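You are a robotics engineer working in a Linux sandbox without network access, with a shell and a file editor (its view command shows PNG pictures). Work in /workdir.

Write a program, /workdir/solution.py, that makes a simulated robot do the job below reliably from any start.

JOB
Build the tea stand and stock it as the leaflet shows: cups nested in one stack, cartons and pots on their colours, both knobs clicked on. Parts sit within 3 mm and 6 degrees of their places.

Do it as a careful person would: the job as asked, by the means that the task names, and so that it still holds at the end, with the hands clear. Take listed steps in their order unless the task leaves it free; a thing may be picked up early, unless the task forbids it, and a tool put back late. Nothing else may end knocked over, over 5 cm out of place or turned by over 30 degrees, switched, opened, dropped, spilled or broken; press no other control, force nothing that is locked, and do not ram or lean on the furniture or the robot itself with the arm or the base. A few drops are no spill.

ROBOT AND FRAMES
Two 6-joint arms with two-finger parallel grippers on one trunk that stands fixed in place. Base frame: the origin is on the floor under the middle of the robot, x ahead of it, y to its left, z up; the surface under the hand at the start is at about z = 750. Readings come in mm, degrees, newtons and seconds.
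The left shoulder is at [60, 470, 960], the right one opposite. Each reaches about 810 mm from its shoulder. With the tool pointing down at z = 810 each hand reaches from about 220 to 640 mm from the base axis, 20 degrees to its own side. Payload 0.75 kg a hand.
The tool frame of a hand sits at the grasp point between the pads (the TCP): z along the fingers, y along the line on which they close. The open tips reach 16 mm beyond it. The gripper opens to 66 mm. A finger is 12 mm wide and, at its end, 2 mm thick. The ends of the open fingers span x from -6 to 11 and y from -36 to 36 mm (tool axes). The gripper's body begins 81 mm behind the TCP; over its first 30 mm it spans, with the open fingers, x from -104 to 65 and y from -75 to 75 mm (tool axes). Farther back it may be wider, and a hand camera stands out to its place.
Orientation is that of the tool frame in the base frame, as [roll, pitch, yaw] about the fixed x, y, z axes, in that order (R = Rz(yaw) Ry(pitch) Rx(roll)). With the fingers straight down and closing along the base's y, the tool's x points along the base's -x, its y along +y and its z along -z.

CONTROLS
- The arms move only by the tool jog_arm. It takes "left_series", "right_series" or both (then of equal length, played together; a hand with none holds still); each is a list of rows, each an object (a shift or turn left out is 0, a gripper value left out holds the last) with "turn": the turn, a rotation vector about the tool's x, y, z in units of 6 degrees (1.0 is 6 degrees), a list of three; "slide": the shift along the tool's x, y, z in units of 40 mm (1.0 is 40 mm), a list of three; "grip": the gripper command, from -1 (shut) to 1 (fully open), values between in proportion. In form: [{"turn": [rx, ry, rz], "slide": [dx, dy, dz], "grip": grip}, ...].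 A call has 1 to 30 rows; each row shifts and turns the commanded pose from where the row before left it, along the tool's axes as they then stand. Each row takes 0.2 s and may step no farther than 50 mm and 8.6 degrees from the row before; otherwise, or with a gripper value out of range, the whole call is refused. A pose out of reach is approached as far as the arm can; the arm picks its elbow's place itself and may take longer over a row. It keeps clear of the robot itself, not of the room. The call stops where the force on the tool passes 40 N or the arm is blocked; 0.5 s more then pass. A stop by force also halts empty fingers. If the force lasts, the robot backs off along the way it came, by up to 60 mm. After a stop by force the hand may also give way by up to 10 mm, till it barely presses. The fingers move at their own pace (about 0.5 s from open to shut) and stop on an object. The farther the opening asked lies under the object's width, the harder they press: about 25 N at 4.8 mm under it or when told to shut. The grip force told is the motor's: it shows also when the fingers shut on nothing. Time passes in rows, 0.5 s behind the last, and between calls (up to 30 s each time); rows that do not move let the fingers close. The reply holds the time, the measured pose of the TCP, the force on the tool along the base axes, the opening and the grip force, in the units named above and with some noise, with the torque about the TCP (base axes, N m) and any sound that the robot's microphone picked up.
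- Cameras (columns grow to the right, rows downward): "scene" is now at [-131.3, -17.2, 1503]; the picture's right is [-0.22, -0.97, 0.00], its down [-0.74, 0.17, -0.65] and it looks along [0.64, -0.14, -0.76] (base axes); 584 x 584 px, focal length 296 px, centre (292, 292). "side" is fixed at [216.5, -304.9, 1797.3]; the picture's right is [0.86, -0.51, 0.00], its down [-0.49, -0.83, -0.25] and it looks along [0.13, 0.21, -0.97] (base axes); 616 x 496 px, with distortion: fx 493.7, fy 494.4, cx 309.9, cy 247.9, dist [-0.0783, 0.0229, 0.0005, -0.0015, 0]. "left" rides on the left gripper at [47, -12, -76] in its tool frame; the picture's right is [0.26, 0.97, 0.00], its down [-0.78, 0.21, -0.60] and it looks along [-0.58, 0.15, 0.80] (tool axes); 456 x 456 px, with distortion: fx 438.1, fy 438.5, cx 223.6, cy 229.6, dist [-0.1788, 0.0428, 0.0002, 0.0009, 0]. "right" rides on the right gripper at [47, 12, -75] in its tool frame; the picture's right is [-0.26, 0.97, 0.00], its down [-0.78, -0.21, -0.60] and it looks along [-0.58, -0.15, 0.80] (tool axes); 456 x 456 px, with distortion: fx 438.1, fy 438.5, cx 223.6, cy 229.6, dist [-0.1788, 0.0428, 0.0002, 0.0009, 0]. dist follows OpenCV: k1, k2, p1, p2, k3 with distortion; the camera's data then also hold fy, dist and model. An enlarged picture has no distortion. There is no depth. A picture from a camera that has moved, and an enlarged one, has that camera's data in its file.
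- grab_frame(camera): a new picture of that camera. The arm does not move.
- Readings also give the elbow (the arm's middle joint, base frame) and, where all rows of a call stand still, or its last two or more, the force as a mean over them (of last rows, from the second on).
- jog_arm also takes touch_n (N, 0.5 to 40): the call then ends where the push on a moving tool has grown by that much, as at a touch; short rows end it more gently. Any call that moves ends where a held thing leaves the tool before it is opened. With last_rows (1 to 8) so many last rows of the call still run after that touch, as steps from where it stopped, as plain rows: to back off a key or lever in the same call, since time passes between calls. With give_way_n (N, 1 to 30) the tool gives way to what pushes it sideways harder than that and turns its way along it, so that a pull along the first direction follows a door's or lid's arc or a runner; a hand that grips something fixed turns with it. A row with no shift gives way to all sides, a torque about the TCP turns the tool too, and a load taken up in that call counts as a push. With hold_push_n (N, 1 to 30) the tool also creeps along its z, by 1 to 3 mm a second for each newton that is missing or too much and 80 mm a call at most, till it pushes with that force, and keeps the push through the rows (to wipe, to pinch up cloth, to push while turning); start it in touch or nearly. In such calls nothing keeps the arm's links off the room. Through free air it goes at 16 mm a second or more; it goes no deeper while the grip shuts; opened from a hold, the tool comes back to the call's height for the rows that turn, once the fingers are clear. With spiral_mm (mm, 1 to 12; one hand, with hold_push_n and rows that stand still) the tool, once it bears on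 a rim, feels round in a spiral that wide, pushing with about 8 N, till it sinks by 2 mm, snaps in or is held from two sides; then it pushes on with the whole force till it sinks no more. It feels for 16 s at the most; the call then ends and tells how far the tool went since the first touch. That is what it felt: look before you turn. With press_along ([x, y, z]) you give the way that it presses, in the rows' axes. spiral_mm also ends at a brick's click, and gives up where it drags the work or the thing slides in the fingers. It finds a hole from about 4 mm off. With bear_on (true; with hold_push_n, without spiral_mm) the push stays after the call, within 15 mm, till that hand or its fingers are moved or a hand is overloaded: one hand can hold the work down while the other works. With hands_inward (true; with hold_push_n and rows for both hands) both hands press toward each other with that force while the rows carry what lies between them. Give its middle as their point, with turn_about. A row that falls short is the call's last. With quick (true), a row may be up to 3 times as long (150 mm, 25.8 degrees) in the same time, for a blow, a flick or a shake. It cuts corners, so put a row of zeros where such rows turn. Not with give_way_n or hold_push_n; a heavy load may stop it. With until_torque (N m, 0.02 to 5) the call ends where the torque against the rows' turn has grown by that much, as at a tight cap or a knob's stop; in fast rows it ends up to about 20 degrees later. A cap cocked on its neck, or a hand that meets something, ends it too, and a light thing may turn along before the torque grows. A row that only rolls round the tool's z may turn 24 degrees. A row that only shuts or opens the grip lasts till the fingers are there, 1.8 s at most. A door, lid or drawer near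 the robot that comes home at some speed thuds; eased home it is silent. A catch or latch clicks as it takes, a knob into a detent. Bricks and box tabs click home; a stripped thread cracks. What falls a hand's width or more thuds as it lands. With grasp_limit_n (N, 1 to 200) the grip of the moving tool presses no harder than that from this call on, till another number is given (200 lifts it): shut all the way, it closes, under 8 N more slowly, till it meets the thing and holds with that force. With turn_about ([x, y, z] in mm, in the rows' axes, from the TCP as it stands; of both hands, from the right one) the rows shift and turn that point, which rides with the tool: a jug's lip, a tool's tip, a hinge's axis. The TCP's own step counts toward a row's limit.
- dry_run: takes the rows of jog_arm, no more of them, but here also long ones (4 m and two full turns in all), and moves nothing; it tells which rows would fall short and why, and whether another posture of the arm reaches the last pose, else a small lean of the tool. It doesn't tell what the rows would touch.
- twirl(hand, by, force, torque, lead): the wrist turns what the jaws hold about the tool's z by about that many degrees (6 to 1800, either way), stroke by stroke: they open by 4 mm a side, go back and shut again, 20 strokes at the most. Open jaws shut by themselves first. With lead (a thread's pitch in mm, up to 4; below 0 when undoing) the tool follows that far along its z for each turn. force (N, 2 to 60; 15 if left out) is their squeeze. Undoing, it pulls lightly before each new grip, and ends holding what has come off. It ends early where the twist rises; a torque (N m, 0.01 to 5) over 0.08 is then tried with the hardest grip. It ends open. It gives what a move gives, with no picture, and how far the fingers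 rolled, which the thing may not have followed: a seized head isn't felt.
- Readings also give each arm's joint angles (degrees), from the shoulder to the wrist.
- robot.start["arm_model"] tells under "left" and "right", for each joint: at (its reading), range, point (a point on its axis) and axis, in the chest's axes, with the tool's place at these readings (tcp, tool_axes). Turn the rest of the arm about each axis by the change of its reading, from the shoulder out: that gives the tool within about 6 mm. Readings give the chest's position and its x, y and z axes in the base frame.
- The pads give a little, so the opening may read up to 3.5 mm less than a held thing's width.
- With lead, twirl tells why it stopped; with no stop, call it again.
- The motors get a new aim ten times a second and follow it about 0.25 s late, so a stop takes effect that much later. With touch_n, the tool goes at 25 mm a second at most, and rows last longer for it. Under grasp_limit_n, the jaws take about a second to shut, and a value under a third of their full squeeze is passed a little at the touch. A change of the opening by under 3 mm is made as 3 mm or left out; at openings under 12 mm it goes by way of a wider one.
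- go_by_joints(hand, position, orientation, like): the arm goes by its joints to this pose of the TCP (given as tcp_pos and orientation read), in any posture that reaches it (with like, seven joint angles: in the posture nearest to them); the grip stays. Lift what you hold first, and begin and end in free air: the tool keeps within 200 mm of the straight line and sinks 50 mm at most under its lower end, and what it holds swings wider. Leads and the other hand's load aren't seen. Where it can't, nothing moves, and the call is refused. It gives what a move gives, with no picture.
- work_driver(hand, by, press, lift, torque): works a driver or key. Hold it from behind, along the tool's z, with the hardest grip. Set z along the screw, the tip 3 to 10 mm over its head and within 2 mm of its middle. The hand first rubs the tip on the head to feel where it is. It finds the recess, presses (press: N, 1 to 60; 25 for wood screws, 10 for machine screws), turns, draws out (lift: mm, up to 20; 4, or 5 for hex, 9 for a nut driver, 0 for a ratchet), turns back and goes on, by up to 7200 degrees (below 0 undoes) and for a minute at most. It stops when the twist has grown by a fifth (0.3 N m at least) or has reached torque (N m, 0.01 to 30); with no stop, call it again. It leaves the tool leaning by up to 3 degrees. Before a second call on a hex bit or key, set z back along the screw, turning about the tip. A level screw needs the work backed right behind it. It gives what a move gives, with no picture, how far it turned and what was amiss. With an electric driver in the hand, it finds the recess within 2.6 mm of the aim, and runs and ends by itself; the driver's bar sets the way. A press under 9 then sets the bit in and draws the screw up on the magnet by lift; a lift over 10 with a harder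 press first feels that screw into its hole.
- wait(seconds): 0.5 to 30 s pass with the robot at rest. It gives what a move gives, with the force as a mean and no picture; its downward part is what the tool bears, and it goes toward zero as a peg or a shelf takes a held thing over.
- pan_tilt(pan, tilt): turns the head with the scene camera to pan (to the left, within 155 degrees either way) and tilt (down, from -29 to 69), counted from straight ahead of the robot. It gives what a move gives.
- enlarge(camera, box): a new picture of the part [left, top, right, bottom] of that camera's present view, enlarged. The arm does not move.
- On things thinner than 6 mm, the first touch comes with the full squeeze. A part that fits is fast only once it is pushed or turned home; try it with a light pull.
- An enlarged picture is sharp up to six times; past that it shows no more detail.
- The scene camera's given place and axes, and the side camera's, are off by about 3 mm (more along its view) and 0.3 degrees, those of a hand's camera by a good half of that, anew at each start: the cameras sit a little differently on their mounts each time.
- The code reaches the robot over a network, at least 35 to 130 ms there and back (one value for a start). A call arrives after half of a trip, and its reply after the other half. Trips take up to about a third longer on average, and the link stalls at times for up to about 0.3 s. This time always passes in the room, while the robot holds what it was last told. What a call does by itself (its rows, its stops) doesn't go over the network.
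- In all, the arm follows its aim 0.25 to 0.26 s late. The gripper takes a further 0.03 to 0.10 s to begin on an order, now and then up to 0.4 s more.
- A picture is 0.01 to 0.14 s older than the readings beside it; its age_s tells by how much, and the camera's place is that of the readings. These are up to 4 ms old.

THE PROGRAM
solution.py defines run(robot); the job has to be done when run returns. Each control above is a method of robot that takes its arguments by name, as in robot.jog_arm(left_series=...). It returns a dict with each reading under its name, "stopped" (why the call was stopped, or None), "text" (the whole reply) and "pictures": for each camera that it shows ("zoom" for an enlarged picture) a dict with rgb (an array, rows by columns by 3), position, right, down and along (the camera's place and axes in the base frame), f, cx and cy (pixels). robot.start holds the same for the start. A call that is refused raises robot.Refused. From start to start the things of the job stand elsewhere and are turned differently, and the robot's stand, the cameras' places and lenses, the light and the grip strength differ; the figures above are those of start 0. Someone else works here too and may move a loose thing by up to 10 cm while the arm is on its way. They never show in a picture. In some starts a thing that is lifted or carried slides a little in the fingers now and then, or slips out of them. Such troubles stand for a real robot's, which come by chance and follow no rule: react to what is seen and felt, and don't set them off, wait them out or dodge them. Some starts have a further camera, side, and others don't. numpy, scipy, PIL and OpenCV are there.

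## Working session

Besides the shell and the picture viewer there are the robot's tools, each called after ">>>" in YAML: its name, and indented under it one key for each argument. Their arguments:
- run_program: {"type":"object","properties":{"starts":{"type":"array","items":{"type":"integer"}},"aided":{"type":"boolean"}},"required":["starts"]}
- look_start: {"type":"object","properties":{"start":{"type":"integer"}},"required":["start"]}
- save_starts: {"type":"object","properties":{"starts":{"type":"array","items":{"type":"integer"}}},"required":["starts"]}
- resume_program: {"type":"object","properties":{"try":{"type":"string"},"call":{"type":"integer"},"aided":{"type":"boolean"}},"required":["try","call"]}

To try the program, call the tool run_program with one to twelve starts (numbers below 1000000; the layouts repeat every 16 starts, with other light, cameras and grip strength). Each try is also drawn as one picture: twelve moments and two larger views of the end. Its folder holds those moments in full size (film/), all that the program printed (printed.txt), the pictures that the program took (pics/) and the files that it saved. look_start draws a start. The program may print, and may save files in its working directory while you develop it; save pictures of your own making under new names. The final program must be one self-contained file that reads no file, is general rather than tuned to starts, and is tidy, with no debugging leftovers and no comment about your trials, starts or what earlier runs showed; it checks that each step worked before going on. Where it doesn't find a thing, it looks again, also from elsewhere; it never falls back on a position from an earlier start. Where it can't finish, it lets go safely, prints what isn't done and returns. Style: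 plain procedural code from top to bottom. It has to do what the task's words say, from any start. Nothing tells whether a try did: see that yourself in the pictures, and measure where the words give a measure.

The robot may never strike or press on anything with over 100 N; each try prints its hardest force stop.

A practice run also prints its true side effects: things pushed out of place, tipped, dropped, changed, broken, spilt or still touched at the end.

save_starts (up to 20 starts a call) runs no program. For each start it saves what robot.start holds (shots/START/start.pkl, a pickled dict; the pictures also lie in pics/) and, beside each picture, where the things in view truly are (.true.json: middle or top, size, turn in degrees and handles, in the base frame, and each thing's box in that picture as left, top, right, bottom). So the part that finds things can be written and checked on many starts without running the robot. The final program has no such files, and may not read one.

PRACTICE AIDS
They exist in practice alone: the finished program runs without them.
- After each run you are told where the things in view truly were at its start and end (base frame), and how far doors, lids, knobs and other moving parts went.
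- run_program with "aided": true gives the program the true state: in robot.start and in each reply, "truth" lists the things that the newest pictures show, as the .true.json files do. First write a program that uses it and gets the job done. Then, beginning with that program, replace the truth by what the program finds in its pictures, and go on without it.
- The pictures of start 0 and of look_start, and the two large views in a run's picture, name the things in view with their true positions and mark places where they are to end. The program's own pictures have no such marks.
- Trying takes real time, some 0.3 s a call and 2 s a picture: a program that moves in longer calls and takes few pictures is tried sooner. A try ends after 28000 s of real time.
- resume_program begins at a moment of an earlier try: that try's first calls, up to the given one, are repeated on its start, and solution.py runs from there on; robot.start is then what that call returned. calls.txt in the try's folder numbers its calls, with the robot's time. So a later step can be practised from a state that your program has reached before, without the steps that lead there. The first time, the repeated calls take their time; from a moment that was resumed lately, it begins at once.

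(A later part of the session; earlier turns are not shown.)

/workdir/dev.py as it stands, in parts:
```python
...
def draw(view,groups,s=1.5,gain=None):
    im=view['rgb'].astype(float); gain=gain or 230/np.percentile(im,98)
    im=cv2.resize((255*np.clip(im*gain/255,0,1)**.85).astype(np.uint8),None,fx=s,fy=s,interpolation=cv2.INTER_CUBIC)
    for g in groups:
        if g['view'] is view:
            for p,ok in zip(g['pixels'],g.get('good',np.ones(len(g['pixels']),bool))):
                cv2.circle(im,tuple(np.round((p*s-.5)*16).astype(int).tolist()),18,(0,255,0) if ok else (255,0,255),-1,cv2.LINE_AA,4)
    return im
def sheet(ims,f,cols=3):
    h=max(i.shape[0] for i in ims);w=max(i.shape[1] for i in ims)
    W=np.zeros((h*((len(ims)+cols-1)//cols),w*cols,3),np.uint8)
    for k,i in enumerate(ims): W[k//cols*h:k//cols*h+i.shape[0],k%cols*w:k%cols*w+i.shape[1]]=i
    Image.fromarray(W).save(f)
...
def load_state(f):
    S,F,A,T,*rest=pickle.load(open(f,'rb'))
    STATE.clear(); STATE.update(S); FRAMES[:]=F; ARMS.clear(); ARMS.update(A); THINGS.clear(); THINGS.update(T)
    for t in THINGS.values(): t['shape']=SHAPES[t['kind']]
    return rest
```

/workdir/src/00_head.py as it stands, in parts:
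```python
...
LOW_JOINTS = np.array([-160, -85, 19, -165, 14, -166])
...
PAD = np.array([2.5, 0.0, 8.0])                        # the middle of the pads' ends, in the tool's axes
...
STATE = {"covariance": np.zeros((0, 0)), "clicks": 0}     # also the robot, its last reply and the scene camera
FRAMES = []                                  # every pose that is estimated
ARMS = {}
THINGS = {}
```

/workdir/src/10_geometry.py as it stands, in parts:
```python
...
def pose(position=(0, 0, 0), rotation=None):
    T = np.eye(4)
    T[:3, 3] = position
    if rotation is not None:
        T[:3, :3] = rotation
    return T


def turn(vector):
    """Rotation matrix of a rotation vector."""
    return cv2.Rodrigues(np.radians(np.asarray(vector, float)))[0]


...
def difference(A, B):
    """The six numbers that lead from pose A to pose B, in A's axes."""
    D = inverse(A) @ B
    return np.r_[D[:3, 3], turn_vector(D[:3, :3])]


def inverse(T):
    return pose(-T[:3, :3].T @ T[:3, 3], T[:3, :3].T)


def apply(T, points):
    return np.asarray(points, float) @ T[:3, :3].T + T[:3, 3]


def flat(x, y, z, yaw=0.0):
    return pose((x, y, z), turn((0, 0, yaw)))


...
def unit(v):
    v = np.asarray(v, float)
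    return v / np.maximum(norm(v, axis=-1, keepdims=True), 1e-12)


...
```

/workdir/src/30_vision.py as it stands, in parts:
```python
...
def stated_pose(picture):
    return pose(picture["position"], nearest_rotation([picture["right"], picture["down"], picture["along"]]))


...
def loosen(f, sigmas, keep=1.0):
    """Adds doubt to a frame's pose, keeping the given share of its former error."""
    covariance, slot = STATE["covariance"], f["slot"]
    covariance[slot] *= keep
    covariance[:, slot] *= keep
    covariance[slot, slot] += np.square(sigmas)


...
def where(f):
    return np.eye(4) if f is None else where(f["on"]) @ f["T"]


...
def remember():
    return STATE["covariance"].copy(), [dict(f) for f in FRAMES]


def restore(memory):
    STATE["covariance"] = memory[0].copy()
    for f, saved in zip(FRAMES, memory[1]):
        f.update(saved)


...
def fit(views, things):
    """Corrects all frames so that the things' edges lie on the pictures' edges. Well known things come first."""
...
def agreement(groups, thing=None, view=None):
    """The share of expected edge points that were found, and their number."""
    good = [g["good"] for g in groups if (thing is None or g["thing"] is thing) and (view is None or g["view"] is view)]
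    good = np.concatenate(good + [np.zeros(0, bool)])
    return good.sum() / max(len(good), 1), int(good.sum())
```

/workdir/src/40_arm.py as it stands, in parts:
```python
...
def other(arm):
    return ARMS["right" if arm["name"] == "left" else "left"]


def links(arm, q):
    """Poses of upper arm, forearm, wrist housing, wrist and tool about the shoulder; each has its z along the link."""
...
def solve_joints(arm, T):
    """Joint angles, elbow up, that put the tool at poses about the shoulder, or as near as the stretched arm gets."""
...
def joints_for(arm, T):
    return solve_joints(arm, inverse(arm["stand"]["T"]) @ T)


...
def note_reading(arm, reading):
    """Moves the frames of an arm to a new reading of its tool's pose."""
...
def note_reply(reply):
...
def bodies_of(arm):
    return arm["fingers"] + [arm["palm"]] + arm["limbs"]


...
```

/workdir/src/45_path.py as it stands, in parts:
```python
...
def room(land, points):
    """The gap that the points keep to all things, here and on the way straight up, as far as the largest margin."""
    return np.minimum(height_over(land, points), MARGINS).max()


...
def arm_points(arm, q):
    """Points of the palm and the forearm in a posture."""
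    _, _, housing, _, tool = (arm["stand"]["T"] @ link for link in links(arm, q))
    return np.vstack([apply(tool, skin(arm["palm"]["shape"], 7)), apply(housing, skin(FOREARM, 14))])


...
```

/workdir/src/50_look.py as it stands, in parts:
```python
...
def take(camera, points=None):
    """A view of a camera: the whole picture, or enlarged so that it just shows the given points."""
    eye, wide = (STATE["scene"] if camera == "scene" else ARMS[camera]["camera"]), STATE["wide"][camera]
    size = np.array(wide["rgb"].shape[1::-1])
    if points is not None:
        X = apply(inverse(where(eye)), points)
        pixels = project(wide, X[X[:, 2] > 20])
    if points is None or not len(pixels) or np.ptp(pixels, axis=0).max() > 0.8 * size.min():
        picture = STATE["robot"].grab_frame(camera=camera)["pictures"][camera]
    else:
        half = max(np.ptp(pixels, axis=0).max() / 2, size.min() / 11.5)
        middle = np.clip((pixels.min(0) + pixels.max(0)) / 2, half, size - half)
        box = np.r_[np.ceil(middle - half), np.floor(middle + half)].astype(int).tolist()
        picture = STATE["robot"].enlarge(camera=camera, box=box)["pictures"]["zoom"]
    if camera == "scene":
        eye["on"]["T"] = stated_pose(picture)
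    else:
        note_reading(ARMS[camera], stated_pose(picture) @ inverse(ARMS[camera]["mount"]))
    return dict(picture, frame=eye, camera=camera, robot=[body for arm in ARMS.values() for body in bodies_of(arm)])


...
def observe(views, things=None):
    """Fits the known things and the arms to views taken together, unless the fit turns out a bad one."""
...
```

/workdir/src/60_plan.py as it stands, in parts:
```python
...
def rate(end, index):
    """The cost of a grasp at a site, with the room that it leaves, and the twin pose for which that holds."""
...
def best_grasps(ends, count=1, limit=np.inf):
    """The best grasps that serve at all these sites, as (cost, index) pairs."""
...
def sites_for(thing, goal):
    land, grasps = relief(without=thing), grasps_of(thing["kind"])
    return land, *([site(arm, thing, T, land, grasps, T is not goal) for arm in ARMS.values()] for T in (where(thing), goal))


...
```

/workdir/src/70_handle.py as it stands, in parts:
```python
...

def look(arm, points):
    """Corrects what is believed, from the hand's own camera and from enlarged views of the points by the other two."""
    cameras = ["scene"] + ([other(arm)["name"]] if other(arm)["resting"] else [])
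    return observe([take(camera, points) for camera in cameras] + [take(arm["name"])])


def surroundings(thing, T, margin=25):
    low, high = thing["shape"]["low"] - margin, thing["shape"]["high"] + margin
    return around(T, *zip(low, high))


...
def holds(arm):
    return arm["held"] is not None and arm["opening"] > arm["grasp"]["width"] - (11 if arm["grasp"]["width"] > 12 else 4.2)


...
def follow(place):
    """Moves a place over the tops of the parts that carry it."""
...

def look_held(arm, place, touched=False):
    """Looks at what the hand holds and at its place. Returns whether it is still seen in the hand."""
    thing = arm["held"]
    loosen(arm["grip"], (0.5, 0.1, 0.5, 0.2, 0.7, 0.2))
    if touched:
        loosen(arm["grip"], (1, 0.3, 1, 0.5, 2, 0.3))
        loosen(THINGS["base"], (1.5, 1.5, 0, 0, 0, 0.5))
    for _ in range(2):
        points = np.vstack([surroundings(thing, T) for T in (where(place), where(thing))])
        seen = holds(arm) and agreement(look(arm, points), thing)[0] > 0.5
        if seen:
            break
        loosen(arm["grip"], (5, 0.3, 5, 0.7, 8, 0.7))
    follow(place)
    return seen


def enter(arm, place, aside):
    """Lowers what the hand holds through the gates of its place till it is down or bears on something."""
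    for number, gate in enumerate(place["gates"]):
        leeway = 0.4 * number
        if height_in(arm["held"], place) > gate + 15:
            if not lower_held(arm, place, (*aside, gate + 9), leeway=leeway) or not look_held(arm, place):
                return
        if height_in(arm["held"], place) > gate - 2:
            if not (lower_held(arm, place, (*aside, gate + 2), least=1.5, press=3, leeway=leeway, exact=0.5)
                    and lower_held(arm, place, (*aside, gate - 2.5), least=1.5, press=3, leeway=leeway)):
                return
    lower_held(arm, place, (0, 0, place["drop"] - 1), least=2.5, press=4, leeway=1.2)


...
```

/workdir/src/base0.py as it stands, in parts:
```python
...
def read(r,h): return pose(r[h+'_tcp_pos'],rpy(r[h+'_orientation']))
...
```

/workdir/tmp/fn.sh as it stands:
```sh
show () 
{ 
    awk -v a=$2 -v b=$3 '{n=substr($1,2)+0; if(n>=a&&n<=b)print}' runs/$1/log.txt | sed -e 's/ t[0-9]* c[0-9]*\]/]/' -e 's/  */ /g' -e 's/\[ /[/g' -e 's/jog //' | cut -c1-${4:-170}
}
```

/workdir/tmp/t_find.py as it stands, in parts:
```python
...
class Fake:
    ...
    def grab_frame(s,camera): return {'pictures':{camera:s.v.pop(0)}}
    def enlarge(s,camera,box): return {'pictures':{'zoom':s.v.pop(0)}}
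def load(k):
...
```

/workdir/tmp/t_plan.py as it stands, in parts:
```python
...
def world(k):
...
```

View /workdir/tmp/a.png

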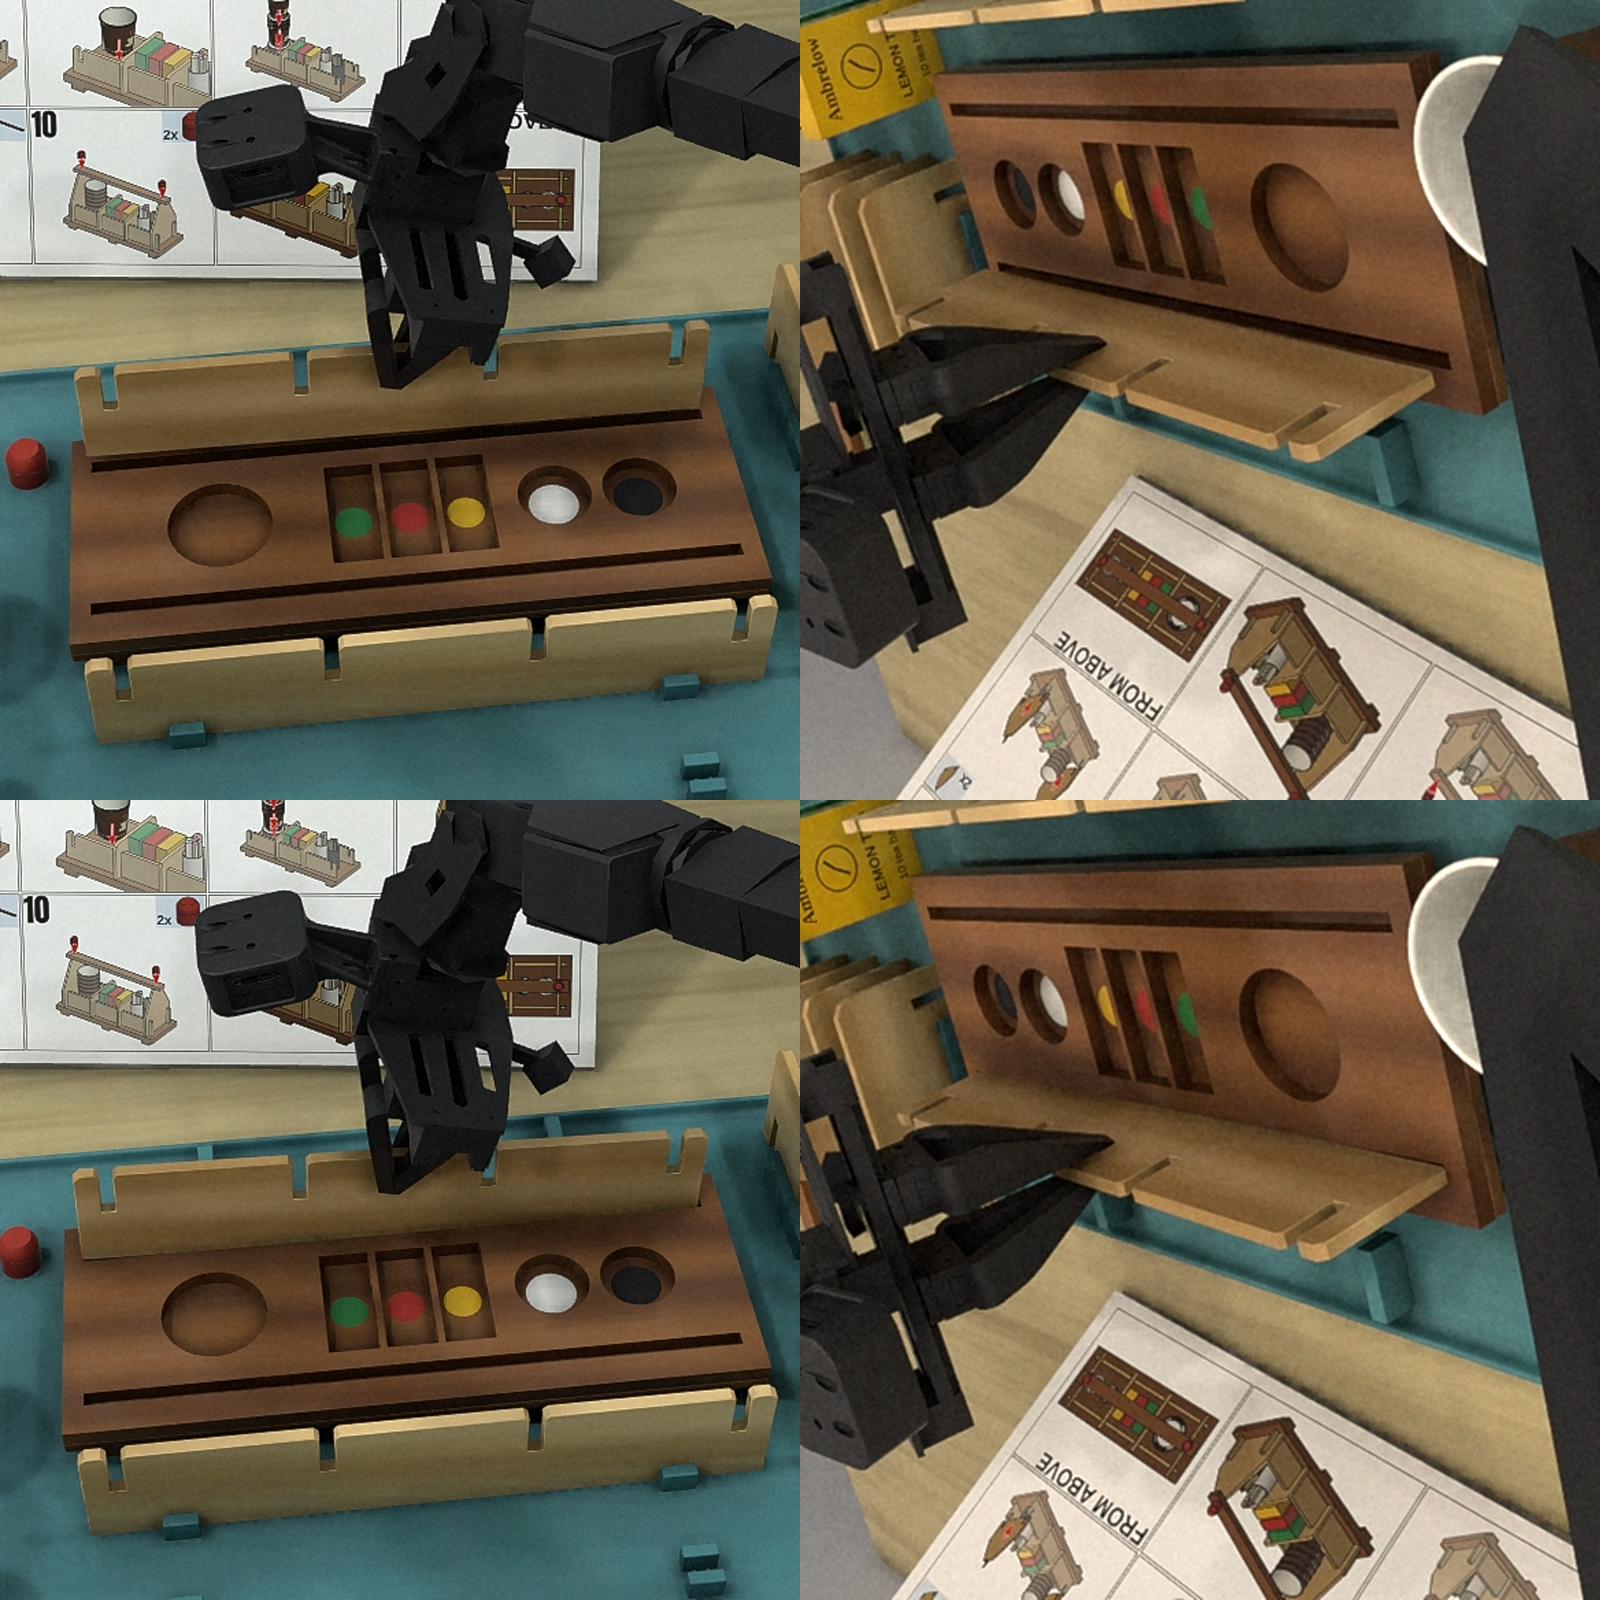

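```bash
cd /workdir; export OMP_NUM_THREADS=1; cat > tmp/t_k.py <<'E'
exec(open('dev.py').read())
for run in sys.argv[1:]:
  load_state('runs/%s/cp_0a.pkl'%run)
  M=pickle.load(open('runs/%s/moves.pkl'%run,'rb'))
  E=[];Tq=[]
  for m in M:
    arm=ARMS[m[0]]
    qa=solve_joints(arm,inverse(m[7])@m[2]); q=m[4]
    T=links(arm,q)[-1]
    J=np.array([difference(T,links(arm,q+.01*j)[-1])*100 for j in np.eye(6)]).T
    Jw=np.vstack([T[:3,:3]@J[:3]/1000*180/np.pi,T[:3,:3]@J[3:]])
    tau=Jw.T@np.r_[m[9],m[10]]
    if abs(q-qa).max()<8: E.append(q-qa); Tq.append(tau)
  E=np.radians(E);Tq=np.array(Tq)
  print(run,len(E))
  for j in range(6):
    A=np.c_[E[:,j],np.ones(len(E))]; x=np.linalg.lstsq(A,Tq[:,j],rcond=None)[0]
    print('  joint',j,'K %.1f b %.2f res %.3f'%(x[0],x[1],(Tq[:,j]-A@x).std()),'err deg 5/50/95',np.degrees(np.percentile(E[:,j],[5,50,95])),'tau',np.percentile(Tq[:,j],[5,50,95]))
E
python tmp/t_k.py 031_start0 031_start9; cat tmp/sim.py | head -80
```

```text
031_start0 567
  joint 0 K 35.2 b 0.07 res 0.415 err deg 5/50/95 [-0.31 -0.04  0.29] tau [-0.58  0.05  0.84]
  joint 1 K 117.8 b -1.38 res 1.274 err deg 5/50/95 [-0.44  0.06  1.7 ] tau [-3.89 -1.18  2.73]
  joint 2 K 53.3 b 0.30 res 1.733 err deg 5/50/95 [-1.51 -0.59  0.37] tau [-2.79 -0.68  3.04]
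  joint 3 K 1.2 b 0.02 res 0.214 err deg 5/50/95 [-0.5  -0.09  0.93] tau [-0.32  0.02  0.39]
  joint 4 K 58.5 b -0.08 res 1.058 err deg 5/50/95 [-0.28  0.27  1.05] tau [-1.52 -0.    2.58]
  joint 5 K 6.0 b 0.02 res 0.062 err deg 5/50/95 [-0.75 -0.1   0.37] tau [-0.11  0.02  0.11]
031_start9 597
  joint 0 K 42.9 b 0.01 res 0.566 err deg 5/50/95 [-0.38 -0.06  0.31] tau [-1.08 -0.    0.85]
  joint 1 K 101.0 b -1.26 res 1.327 err deg 5/50/95 [-0.66  0.03  1.72] tau [-3.83 -1.22  2.58]
  joint 2 K 87.6 b 0.48 res 1.615 err deg 5/50/95 [-1.43 -0.53  0.35] tau [-3.08 -0.9   2.98]
  joint 3 K -1.9 b 0.02 res 0.250 err deg 5/50/95 [-1.13 -0.05  0.84] tau [-0.39  0.05  0.42]
  joint 4 K 58.6 b -0.40 res 1.372 err deg 5/50/95 [-0.11  0.44  1.23] tau [-2.24 -0.1   2.99]
  joint 5 K 5.0 b -0.01 res 0.073 err deg 5/50/95 [-0.59  0.15  0.83] tau [-0.13  0.    0.13]
exec(open('/workdir/dev.py').read())
start=pickle.load(open('shots/0/start.pkl','rb')); set_up_arm(start,'right'); arm=ARMS['right']; print(arm['lengths'])
H=np.array([.27,.6,.5,.18,.15,.28]); pt=np.array([0,0,65.])
def jac(q):
    T=links(arm,q)[-1]; J=np.zeros((6,6)); Jf=np.zeros((6,6))
    for j in range(6):
        U=links(arm,q+.01*np.eye(6)[j])[-1]; w=turn_vector(U[:3,:3]@T[:3,:3].T)
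        J[:,j]=np.r_[U[:3,3]-T[:3,3],w]*100; Jf[:,j]=np.r_[apply(U,pt)-apply(T,pt),w]*100
    return J,Jf
POSES=[]
for p,z in (((400,-250,850),(0,0,-1)),((460,-140,850),(0,.13,-1)),((465,-114,850),(0,.5,-.86)),((520,-60,850),(.4,.4,-1)),((500,-250,850),(0,0,-1))):
    T=tool_pose(p,z,(0,-1,0)); q=joints_for(arm,T); J,Jf=jac(q); R=np.kron(np.eye(2),turn((0,0,-q[0]))); POSES.append((R@J,R@Jf)); print(q.round())
N=1500
class Sim:
    def __init__(s,k,rnd):
        s.J,s.Jf=POSES[k]; s.Ji=np.linalg.inv(s.J); s.Jfi=np.linalg.inv(s.Jf); s.r=rnd
        s.h=H*rnd.uniform(.75,1.25,(N,6)); s.n=rnd.normal(size=(N,3))*.8
        s.q=np.c_[rnd.normal(size=(N,2))*2,np.full(N,26.),rnd.normal(size=(N,3))*.3]@s.Jfi.T; s.a=s.q+s.h*rnd.uniform(-1,1,(N,6)); s.calls=np.zeros(N)
    def foot(s): return s.q@s.Jf.T
    def go(s,da,mask):
        da=da*mask[:,None]; x=da@s.J.T; d=norm(x[:,:3],axis=1)+4*norm(x[:,3:],axis=1); rho=np.exp(-d/4.5)[:,None]
        s.n=rho*s.n+np.sqrt(1-rho**2)*.8*s.r.normal(size=(N,3)); s.a=s.a+da; t=s.a+s.n@s.Ji[:,:3].T
        q=np.clip(s.q,t-s.h,t+s.h); q+=.07*(t-q); s.q=np.where(mask[:,None],q,s.q); s.calls+=mask
def trial(k,law,P,rnd):
    s=Sim(k,rnd); done=np.zeros(N,bool); res=np.zeros((N,6)); last=np.zeros((N,2)); looked=np.zeros(N,bool); off=np.zeros((N,2)); waits=np.zeros(N)
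    for it in range(45):
        f=s.foot(); now=(f[:,2]<P.get('lookat',5))&~looked; off[now]=rnd.normal(size=(now.sum(),2))*.6; looked|=now
        e=off-f[:,:2]; z=f[:,2]; dz=-np.maximum(P.get('least',1.5),.4*(z-3))
        if P.get('tol'):
            w=(z<P.get('hz',2.5))&(norm(e,axis=1)>P['tol']+.05*waits); waits+=w; dz=np.where(w,P.get('hold',0),dz)
        da=law(s,e,last,dz,P,f); last=e; s.go(da,~done); g=s.foot(); new=~done&(g[:,2]<0)
        u=(z/(z-g[:,2]+1e-9))[:,None]; c=f+(g-f)*u; c[:,:2]-=off; res[new]=c[new]; done|=new
        if done.all(): break
    return res,s.calls
def cart(s,lat,dz): return np.c_[lat,dz]@s.Ji[:,:3].T
def A(s,e,last,dz,P,f): return cart(s,P['i']*e+P['p']*(e-last),dz)
def C(s,e,last,dz,P,f):
    da=cart(s,0*e,dz); big=(f[:,2]>P.get('sw',9))[:,None]; u=P['i']*e+P['p']*(e-last)
    da[:,3:5]+=(u*~big)@np.linalg.inv(s.Jf[:2,3:5]).T
    return da+cart(s,u*big,0*dz)
def D(s,e,last,dz,P,f):
    da=cart(s,np.c_[P['i']*e[:,0]+P['p']*(e-last)[:,0],0*dz],dz); d=e[:,1]/s.Jf[1,0]
    da[:,0]=s.q[:,0]+P['g']*d+P['k']*np.clip(e[:,1]/P['e0'],-1,1)-s.a[:,0]
    return da
def E(s,e,last,dz,P,f):
    da=D(s,e,last,dz,P,f); big=(f[:,2]>P.get('sw',9))
    u=(P['i']*e[:,0]+P['p']*(e-last)[:,0])*~big; da-=cart(s,np.c_[u,0*u],0*u); da[:,4]+=u/s.Jf[0,4]
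    return da
def ev(law,**P):
    rnd=np.random.default_rng(0); R=[trial(k,law,P,rnd) for k in range(len(POSES))]; r=np.vstack([a for a,_ in R]); v=r[:,:2]+rnd.normal(size=(len(r),2))*.3
    print(law.__name__,P,'rms',np.sqrt((r**2).mean(0))[[0,1,3,4,5]],'P %.2f calls %.1f'%((abs(v)<.8).all(1).mean(),np.mean([c for _,c in R])))
if __name__=='__main__':
    ev(A,i=.4,p=.5); ev(A,i=.5,p=0); ev(A,i=.7,p=0); ev(A,i=.3,p=.3); ev(A,i=.5,p=.2,least=1); ev(A,i=.5,p=.2,least=2.5)
    ev(A,i=.5,p=.2,tol=.5); ev(A,i=.5,p=.2,tol=.4,least=1,hz=1.8)
    ev(C,i=.5,p=.2); ev(C,i=.7,p=0); ev(C,i=.5,p=.2,tol=.5);ev(C,i=.5,p=.2,tol=.4,least=1,hz=1.8)
    for k in (.12,.2): 
        for e0 in (.5,1): ev(D,i=.5,p=.1,g=.7,k=k,e0=e0)
    ev(D,i=.5,p=.1,g=.7,k=.16,e0=.7,tol=.5); ev(E,i=.5,p=.1,g=.7,k=.16,e0=.7); ev(E,i=.5,p=.1,g=.7,k=.16,e0=.7,tol=.5); ev(E,i=.5,p=.1,g=.7,k=.16,e0=.7,tol=.4,least=1,hz=1.8)
```

```bash
cd /workdir; export OMP_NUM_THREADS=1 OPENBLAS_NUM_THREADS=1
python - <<'E'
def sub(f,a,b,n=1):
    s=open(f).read(); assert a in s,(f,a); open(f,'w').write(s.replace(a,b,n))
f='src/50_look.py'
sub(f,"""        picture = STATE["robot"].grab_frame(camera=camera)["pictures"][camera]
""","""        reply = STATE["robot"].grab_frame(camera=camera)
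""")
sub(f,"""        picture = STATE["robot"].enlarge(camera=camera, box=box)["pictures"]["zoom"]
    if camera == "scene":
        eye["on"]["T"] = stated_pose(picture)
    else:
        note_reading(ARMS[camera], stated_pose(picture) @ inverse(ARMS[camera]["mount"]))
""","""        reply = STATE["robot"].enlarge(camera=camera, box=box)
    picture = reply["pictures"].get("zoom") or reply["pictures"][camera]
    if "left_tcp_pos" in reply:
        note_reply(reply)
    if camera == "scene":
        eye["on"]["T"] = stated_pose(picture)
""")
f='src/70_handle.py'
sub(f,"""def look(arm, points):
    \"\"\"Corrects what is believed, from the hand's own camera and from enlarged views of the points by the other two.\"\"\"
    cameras = ["scene"] + ([other(arm)["name"]] if other(arm)["resting"] else [])
    return observe([take(camera, points) for camera in cameras] + [take(arm["name"])])
""","""def views_of(arm, points):
    \"\"\"Enlarged views of the points by the scene camera and the resting hand, and the view of this hand.\"\"\"
    cameras = ["scene"] + ([other(arm)["name"]] if other(arm)["resting"] else [])
    return [take(camera, points) for camera in cameras] + [take(arm["name"])]


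def look(arm, points):
    return observe(views_of(arm, points))
""")
s=open(f).read()
i=s.index('def look_held('); j=s.index('def enter(')
s=s[:i]+'''def seek_in_grip(arm, views):
    """Finds anew how a thing lies between the pads, in which it may have slid and turned."""
    thing, grip, memory, found = arm["held"], arm["grip"], remember(), []
    down = unit(-where(arm["tool"])[2, :3] * (1, 0, 1))
    for slide, pivot in itertools.product((0, 5, 10, 15, -5), (0, -7, 7)):
        grip["T"] = pose(PAD + slide * down, turn((0, pivot, 0))) @ pose(-PAD) @ grip["T"]
        loosen(grip, (3, 0.4, 3, 1.5, 4, 0.7))
        share, count = agreement(fit(views, [thing]), thing)
        found.append((share * count, remember()))
        restore(memory)
    best = max(found, key=lambda item: item[0])[1]
    grip["T"] = next(saved["T"] for f, saved in zip(FRAMES, best[1]) if f is grip)
    loosen(grip, (1, 0.3, 1, 0.7, 1, 0.5))


def look_held(arm, place, touched=False):
    """Looks at what the hand holds and at its place. Returns whether it is still seen in the hand."""
    thing = arm["held"]
    loosen(arm["grip"], (0.5, 0.1, 0.5, 0.2, 0.7, 0.2))
    if touched:
        loosen(arm["grip"], (1, 0.3, 1, 0.5, 2, 0.3))
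        loosen(THINGS["base"], (1.5, 1.5, 0, 0, 0, 0.5))
    views = views_of(arm, np.vstack([surroundings(thing, T) for T in (where(place), where(thing))]))
    memory = remember()
    share = agreement(observe(views), thing)[0]
    if share < 0.65 and holds(arm):
        restore(memory)
        seek_in_grip(arm, views)
        share = agreement(observe(views), thing)[0]
    follow(place)
    return holds(arm) and share > 0.35


'''+s[j:]
open(f,'w').write(s)
E
cat > tmp/h.py <<'E'
exec(open('/workdir/dev.py').read())
import json
def pics_of(run):
    calls=[l.split() for l in open('runs/%s/calls.txt'%run)]
    pc=[int(c[0]) for c in calls if c[-1] in('enlarge','grab_frame')]
    fs=[f for f in sorted(glob.glob('runs/%s/pics/*.png'%run),key=lambda f:int(os.path.basename(f).split('_')[0])) if not os.path.basename(f).startswith('000')]
    return dict(zip(pc[len(pc)-len(fs):],fs))
def view_of(f,camera):
    p=json.load(open(f[:-3]+'json')); p['rgb']=np.array(Image.open(f).convert('RGB'))
    eye=STATE['scene'] if camera=='scene' else ARMS[camera]['camera']
    return dict(p,frame=eye,camera=camera,robot=[b for a in ARMS.values() for b in bodies_of(a)])
E
cat > tmp/t_slide.py <<'E'
exec(open('tmp/h.py').read())
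ims=[]
for run in sys.argv[1:]:
    n=load_state('runs/%s/cp_99.pkl'%run)[0]; P=pics_of(run); arm=[a for a in ARMS.values() if a['held']][0]; th=arm['held']
    V=[view_of(P[n-3+k],c) for k,c in enumerate(('scene',other(arm)['name'],arm['name']))]
    t0=time.time(); seek_in_grip(arm,V); G=observe(V)
    print(run,round(time.time()-t0,1),agreement(G,th),[agreement(G,th,v) for v in V],'tool in thing: planned',apply(arm['grasp']['T'],PAD),'now',apply(inverse(where(th))@where(arm['tool']),PAD),difference(arm['grasp']['T'],inverse(where(th))@where(arm['tool'])))
    ims+=[cv2.resize(draw(v,G,1),(520,520)) for v in V]
sheet(ims,'tmp/a.png')
E
python tmp/t_slide.py 031_start6 031_start13 031_start9; . tmp/fn.sh; show 031_start6 92 113
```

```text
031_start6 10.1 (np.float64(0.7719298245614035), 176) [(np.float64(0.7857142857142857), 88), (np.float64(0.8928571428571429), 50), (np.float64(0.6333333333333333), 38)] tool in thing: planned [-22.   0.  42.] now [-21.45   0.02  53.3 ] [ -4.57  -0.06 -10.31  -0.52  -1.88   0.13]
031_start13 6.3 (np.float64(0.3976945244956772), 138) [(np.float64(0.3392857142857143), 76), (np.float64(0.3125), 15), (np.float64(0.6266666666666667), 47)] tool in thing: planned [125.   0.   7.] now [125.9    1.17   3.64] [-2.51  0.2   3.87  2.79  8.45  0.09]
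031_start9 6.4 (np.float64(0.4411764705882353), 15) [(np.float64(0.4782608695652174), 11), (np.float64(0.36363636363636365), 4), (np.float64(0.0), 0)] tool in thing: planned [ 0.  0. 56.] now [-2.02 -1.13 47.9 ] [ 2.39 -0.75  8.04  2.43 12.42 -0.82]
[92] r 1 d [-0. -0.1 -7.4] mv [-0.3 -0.2 -7.1] off [0.5 2.4 6.4] w 24.0 F [2 1 4] 
[93] r 1 d [-0. -0.2 -4.2] mv [-0. -0.1 -3.8] off [0.6 2.5 6.8] w 24.0 F [1 2 4] 
[94] r 1 d [-0. -0.2 -3. ] mv [-0.1 -0.2 -4.6] off [0.5 2.5 5.1] w 24.0 F [0 0 4] 
[95] r 1 d [0.1 -0. -1.3] mv [0.2 -0.1 -1.1] off [0.6 2.5 5.3] w 24.0 F [2 0 3] 
[98] look 19 s0.93 l0.91 r0.94 corr 0.1 
[99] r 1 d [-0. -0.8 -12. ] mv [0.2 -2.1 -10.7] off [0.9 2.1 6.4] w 24.0 F [1 1 4] 
[100] r 1 d [-0.1 0.8 -7.2] mv [0.1 0.1 -7.9] off [1.2 1.4 5.6] w 24.0 F [0 -1 3] 
[101] r 1 d [-0.2 0.6 -3.6] mv [-0.2 0.5 -4.5] off [1.2 1.2 4.6] w 24.0 F [-1 -2 4] 
[102] r 1 d [0. 0.2 -3. ] mv [0.2 1.3 -1.8] off [1.4 2.3 5.8] w 24.0 F [2 0 4] 
[103] r 1 d [-0.2 -0.9 -1.6] mv [-0.7 -0.3 -0.9] off [0.9 3. 6.6] w 24.0 F [2 2 4] 
[104] r 1 d [0.5 -0.4 -1.3] mv [-0.1 -0.1 -0.6] off [0.3 3.3 7.3] w 24.0 F [2 1 4] 
[106] r 1 d [2.8 3.8 38.5] mv [-1.9 -3.7 19.1] off [-4.2 -4. -12.2] w 6.4 F [0 -1 -6] 
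[107] r 1 d [-0.2 0.2 6.6] mv [0.9 0.5 5.5] off [-3.2 -3.6 -13.3] w 4.8 F [1 0 -7] 
[107] PICK far wall True 4.8
[108] r 3 d [-3.1 -3. 46.7] mv [-3. -3.4 46.6] off [-3.4 -3.6 -13.3] w 4.8 F [0 0 -7] [-8.41 140.48 52.76 1.38 1.85 -0.07]
[109] r 12 d [135.4 -0. -0.2] mv [135.2 7.1 12.1] off [-4.5 2.2 -1.4] w 4.8 F [-15 -10 -1] [1.84 4.76 65.29 0.83 0.28 -0.27]
[110] r 1 d [-0.1 -0.2 -30.1] mv [2.9 1.2 -23.7] off [-1.4 3.5 4.9] w 4.8 F [1 2 3] [3.38 1.47 41.69 0.18 -0. 0.02]
[113] look 20 s0.81 l0.89 r0.75 corr 1.3 SLIDE [-2.6 -0.1 0.3 0.1 1.4 -0.3] 0.19[22, 39, 4] at [0.99 1.25 40.68 0.15 1.65 -0.14] POOR [('far wall', (0.19), 334)]
```

View /workdir/tmp/a.png

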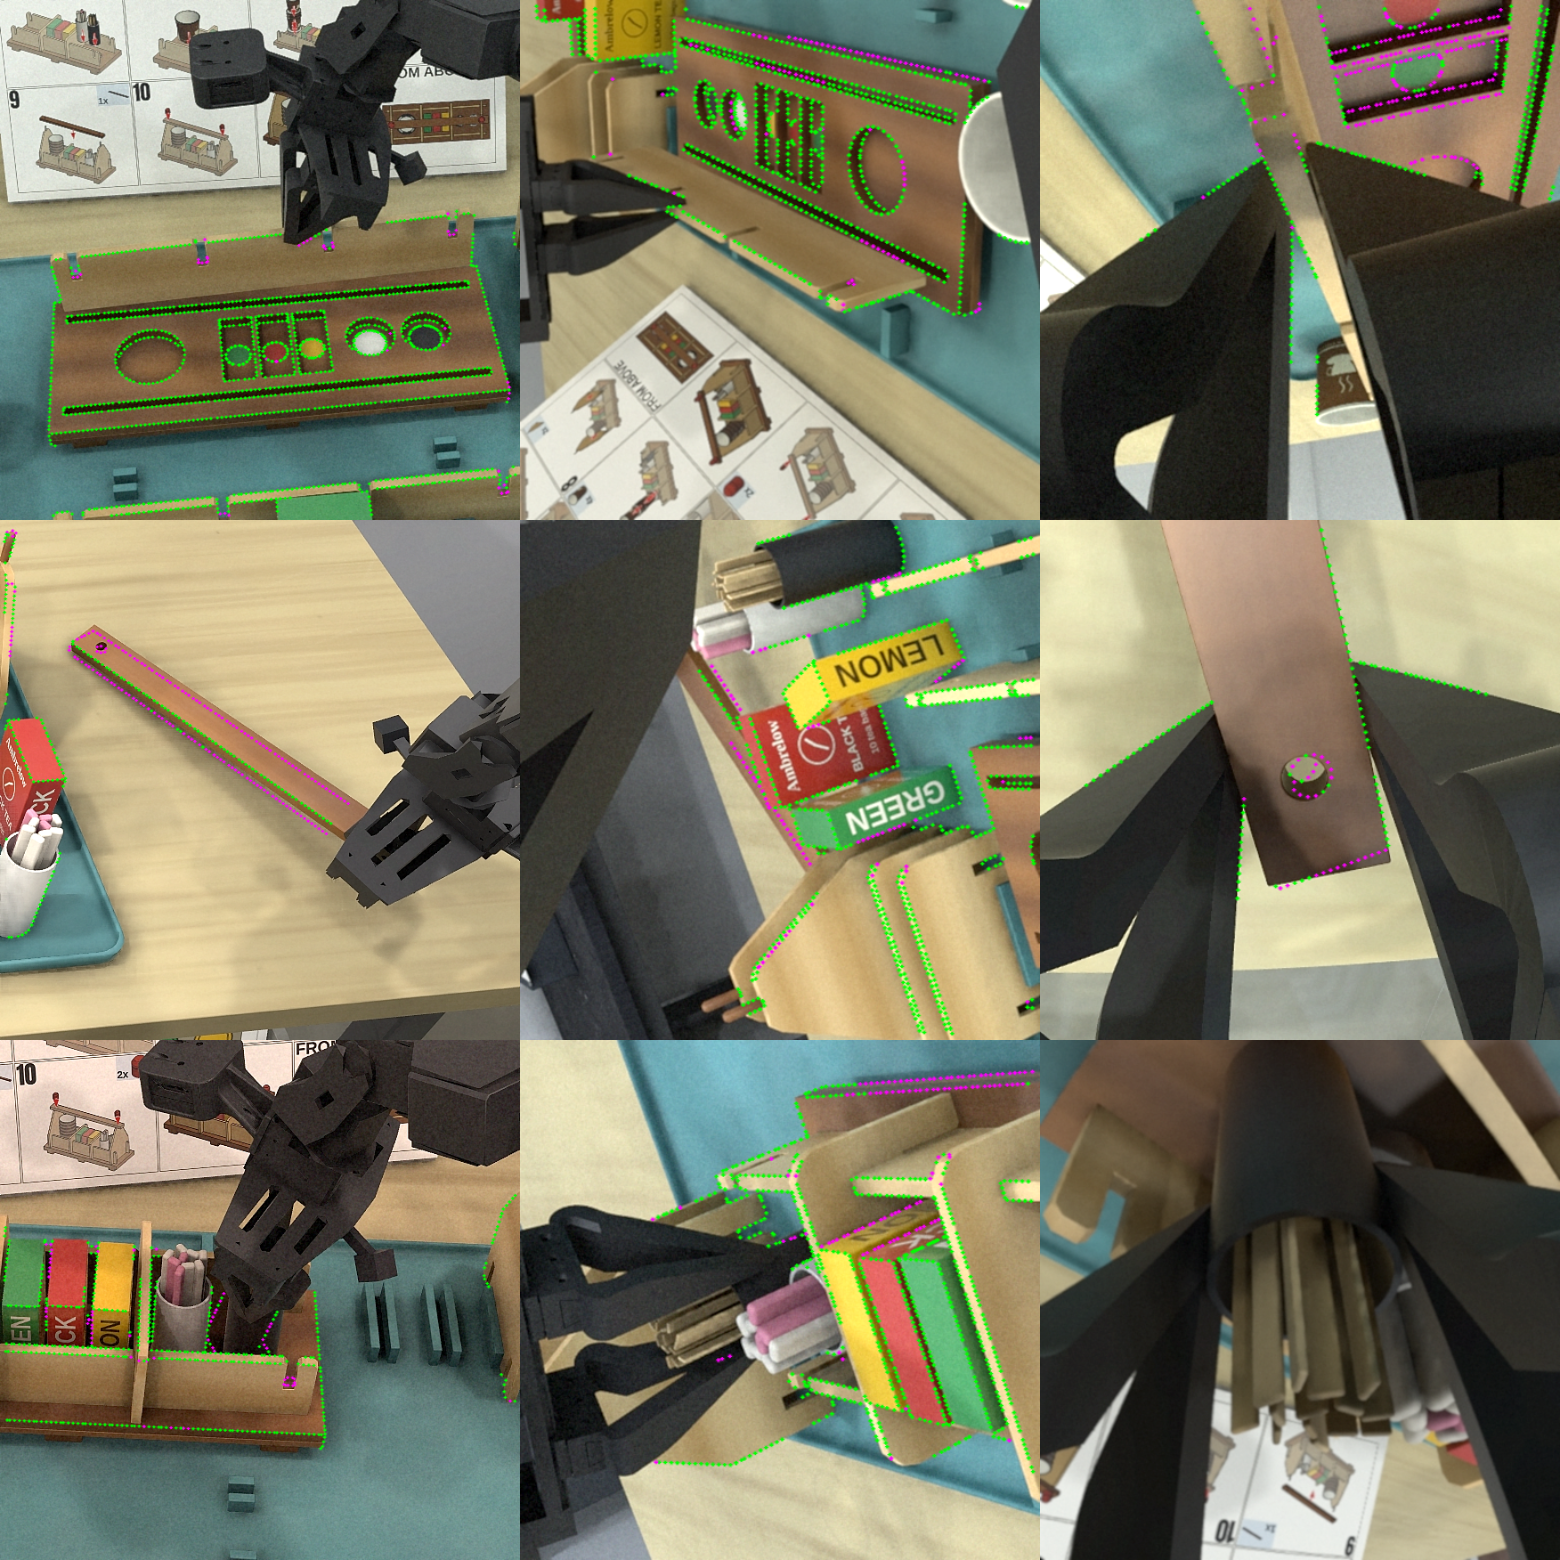

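```bash
cd /workdir; export OMP_NUM_THREADS=1 OPENBLAS_NUM_THREADS=1
cat > tmp/t_rail.py <<'E'
exec(open('tmp/t_plan.py').read().split("if __name__")[0])
_s=spots_of
def spots_of(kind):
    if kind!='rail': return _s(kind)
    return [(x,0,z,0,roll,24,(x/30)**2+(roll/25)**2) for a in (0,20,40,55,70,110) for x in {a,-a} for roll,z in [(0,10.5)]+[(s*r,z) for r in (11,22,28,34,40,46) for s in (1,-1) for z in (7,)]]
LOW_JOINTS[2]=int(sys.argv[1])
for k in map(int,sys.argv[2:]):
    world(k); B=where(THINGS['base']); out=[]
    rail=THINGS['rail']; tray=where(THINGS['tray'])
    land,S,T=sites_for(rail,tray@flat(0,-145.7,10))
    for e in S:
        for c,i in best_grasps([e],2):
            G=e['grasps'][i]['T']; tool=rate(e,i)[1]@G; q=joints_for(e['arm'],tool)
            out.append('%s%.1f x%d l%d r%d e%d w%d room %.0f;'%(e['arm']['name'][0],c,apply(G,PAD)[0],np.degrees(np.arcsin(G[0,2])),np.degrees(np.arcsin(G[2,1])),q[2],q[4],room(land,arm_points(e['arm'],q))))
    print(k,' '.join(out),flush=True)
E
(python tmp/t_rail.py 19 1 3 4 7 9 10 12 13 15 > tmp/p1.txt & python tmp/t_rail.py 8 1 3 4 7 9 10 12 13 15 > tmp/p2.txt; wait); cat tmp/p1.txt tmp/p2.txt; . tmp/fn.sh; show 031_start13 56 66
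```

```text
1 
3 l2.7 x0 l37 r10 e30 w46 room 18; l2.8 x-20 l29 r11 e31 w49 room 18; r4.0 x-40 l37 r-10 e32 w47 room 18; r5.1 x-40 l22 r-22 e36 w40 room 18;
4 l16.7 x-110 l22 r22 e37 w42 room 18; l17.2 x110 l-15 r-21 e32 w47 room 18; r21.2 x110 l-15 r21 e24 w51 room 11;
7 l9.1 x-70 l37 r10 e28 w49 room 18; l9.3 x-70 l22 r22 e32 w42 room 18; r2.1 x-20 l37 r-10 e38 w46 room 18; r2.4 x0 l37 r-10 e32 w48 room 18;
9 l2.2 x-20 l37 r10 e37 w46 room 18; l2.6 x0 l37 r10 e31 w48 room 18; r9.1 x-70 l22 r-22 e33 w42 room 18; r9.4 x-70 l37 r-10 e29 w48 room 9;
10 r3.9 x-20 l22 r-22 e34 w43 room 18; r4.7 x20 l-22 r22 e35 w42 room 18;
12 r8.1 x-55 l22 r-22 e29 w45 room 18; r8.9 x-70 l22 r-22 e34 w43 room 18;
13 r9.4 x-70 l22 r-22 e31 w44 room 18; r9.6 x-55 l22 r-22 e26 w47 room 18;
15 l9.4 x-70 l22 r22 e32 w44 room 18; l9.5 x-55 l22 r22 e26 w46 room 18; r11.6 x-70 l22 r-22 e26 w46 room 18; r20.0 x110 l-7 r22 e25 w56 room 18;
1 
3 l2.3 x0 l37 r10 e30 w46 room 18; l2.5 x-20 l29 r11 e31 w49 room 18; r3.9 x-40 l37 r-10 e32 w47 room 18; r4.4 x-40 l29 r-11 e25 w52 room 18;
4 l16.7 x-110 l22 r22 e37 w42 room 18; l17.0 x110 l-15 r-21 e32 w47 room 18; r18.2 x110 l-15 r21 e24 w51 room 11;
7 l7.7 x-55 l22 r22 e25 w46 room 18; l8.0 x-70 l37 r10 e28 w49 room 18; r2.1 x-20 l37 r-10 e38 w46 room 18; r2.2 x0 l37 r-10 e32 w48 room 18;
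9 l2.2 x-20 l37 r10 e37 w46 room 18; l2.3 x0 l37 r10 e31 w48 room 18; r7.5 x-55 l22 r-22 e26 w45 room 18; r8.6 x-70 l37 r-10 e29 w48 room 9;
10 r3.9 x-20 l22 r-22 e34 w43 room 18; r4.1 x0 l22 r-22 e27 w46 room 18;
12 r7.2 x-55 l22 r-22 e29 w45 room 18; r8.9 x-70 l22 r-22 e34 w43 room 18;
13 r7.6 x-55 l22 r-22 e26 w47 room 18; r9.1 x-70 l22 r-22 e31 w44 room 18;
15 l7.5 x-55 l22 r22 e26 w46 room 18; l8.3 x55 l-22 r-22 e27 w46 room 18; r9.6 x-70 l22 r-22 e26 w46 room 18; r17.5 x110 l-7 r22 e25 w56 room 18;
[57] r 1 d [1. 0.7 31.6] mv [-5.3 -3.3 9.9] off [-5.3 -3. -22.3] w 24.8 F [1 1 -5] 
[58] r 1 d [-0.6 -0.3 15.5] mv [0.7 0. 18.4] off [-3.9 -2.4 -19.5] w 24.8 F [8 4 -5] 
[58] PICK rail True 24.8
[59] r 6 d [-35.2 -15.8 184. ] mv [-29.2 -15.6 185.3] off [1.2 1.3 -18. ] w 24.8 F [11 6 -1] [-333.55 -356.57 230.81 -2.75 -3.41 59.24]
[60] r 29 d [-218.7 -402.3 -2.2] mv [-218.3 -405.7 12.1] off [2.5 2.8 -5.6] w 24.4 F [8 -1 1] [-5.13 -3.02 246.63 -1.38 0.02 0.62]
[62] r 29 d [-6.8 -9.9 -222. ] mv [-0.1 -1.2 -216.3] off [4. 2.6 1. ] w 22.8 F [0 2 0] [-4.55 3.88 33.47 -0.78 1.46 -1.89]
[65] look 14 s0.57 l0.84 r0.00 corr 0.5 SLIDE [1. -0.9 -8.6 0. -3.9 0.4] 0.37[88, 19, 0] at [-1.5 1.95 24.25 -0.91 -2.43 -1.12] POOR [('rail', (0.37), 292)]
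```

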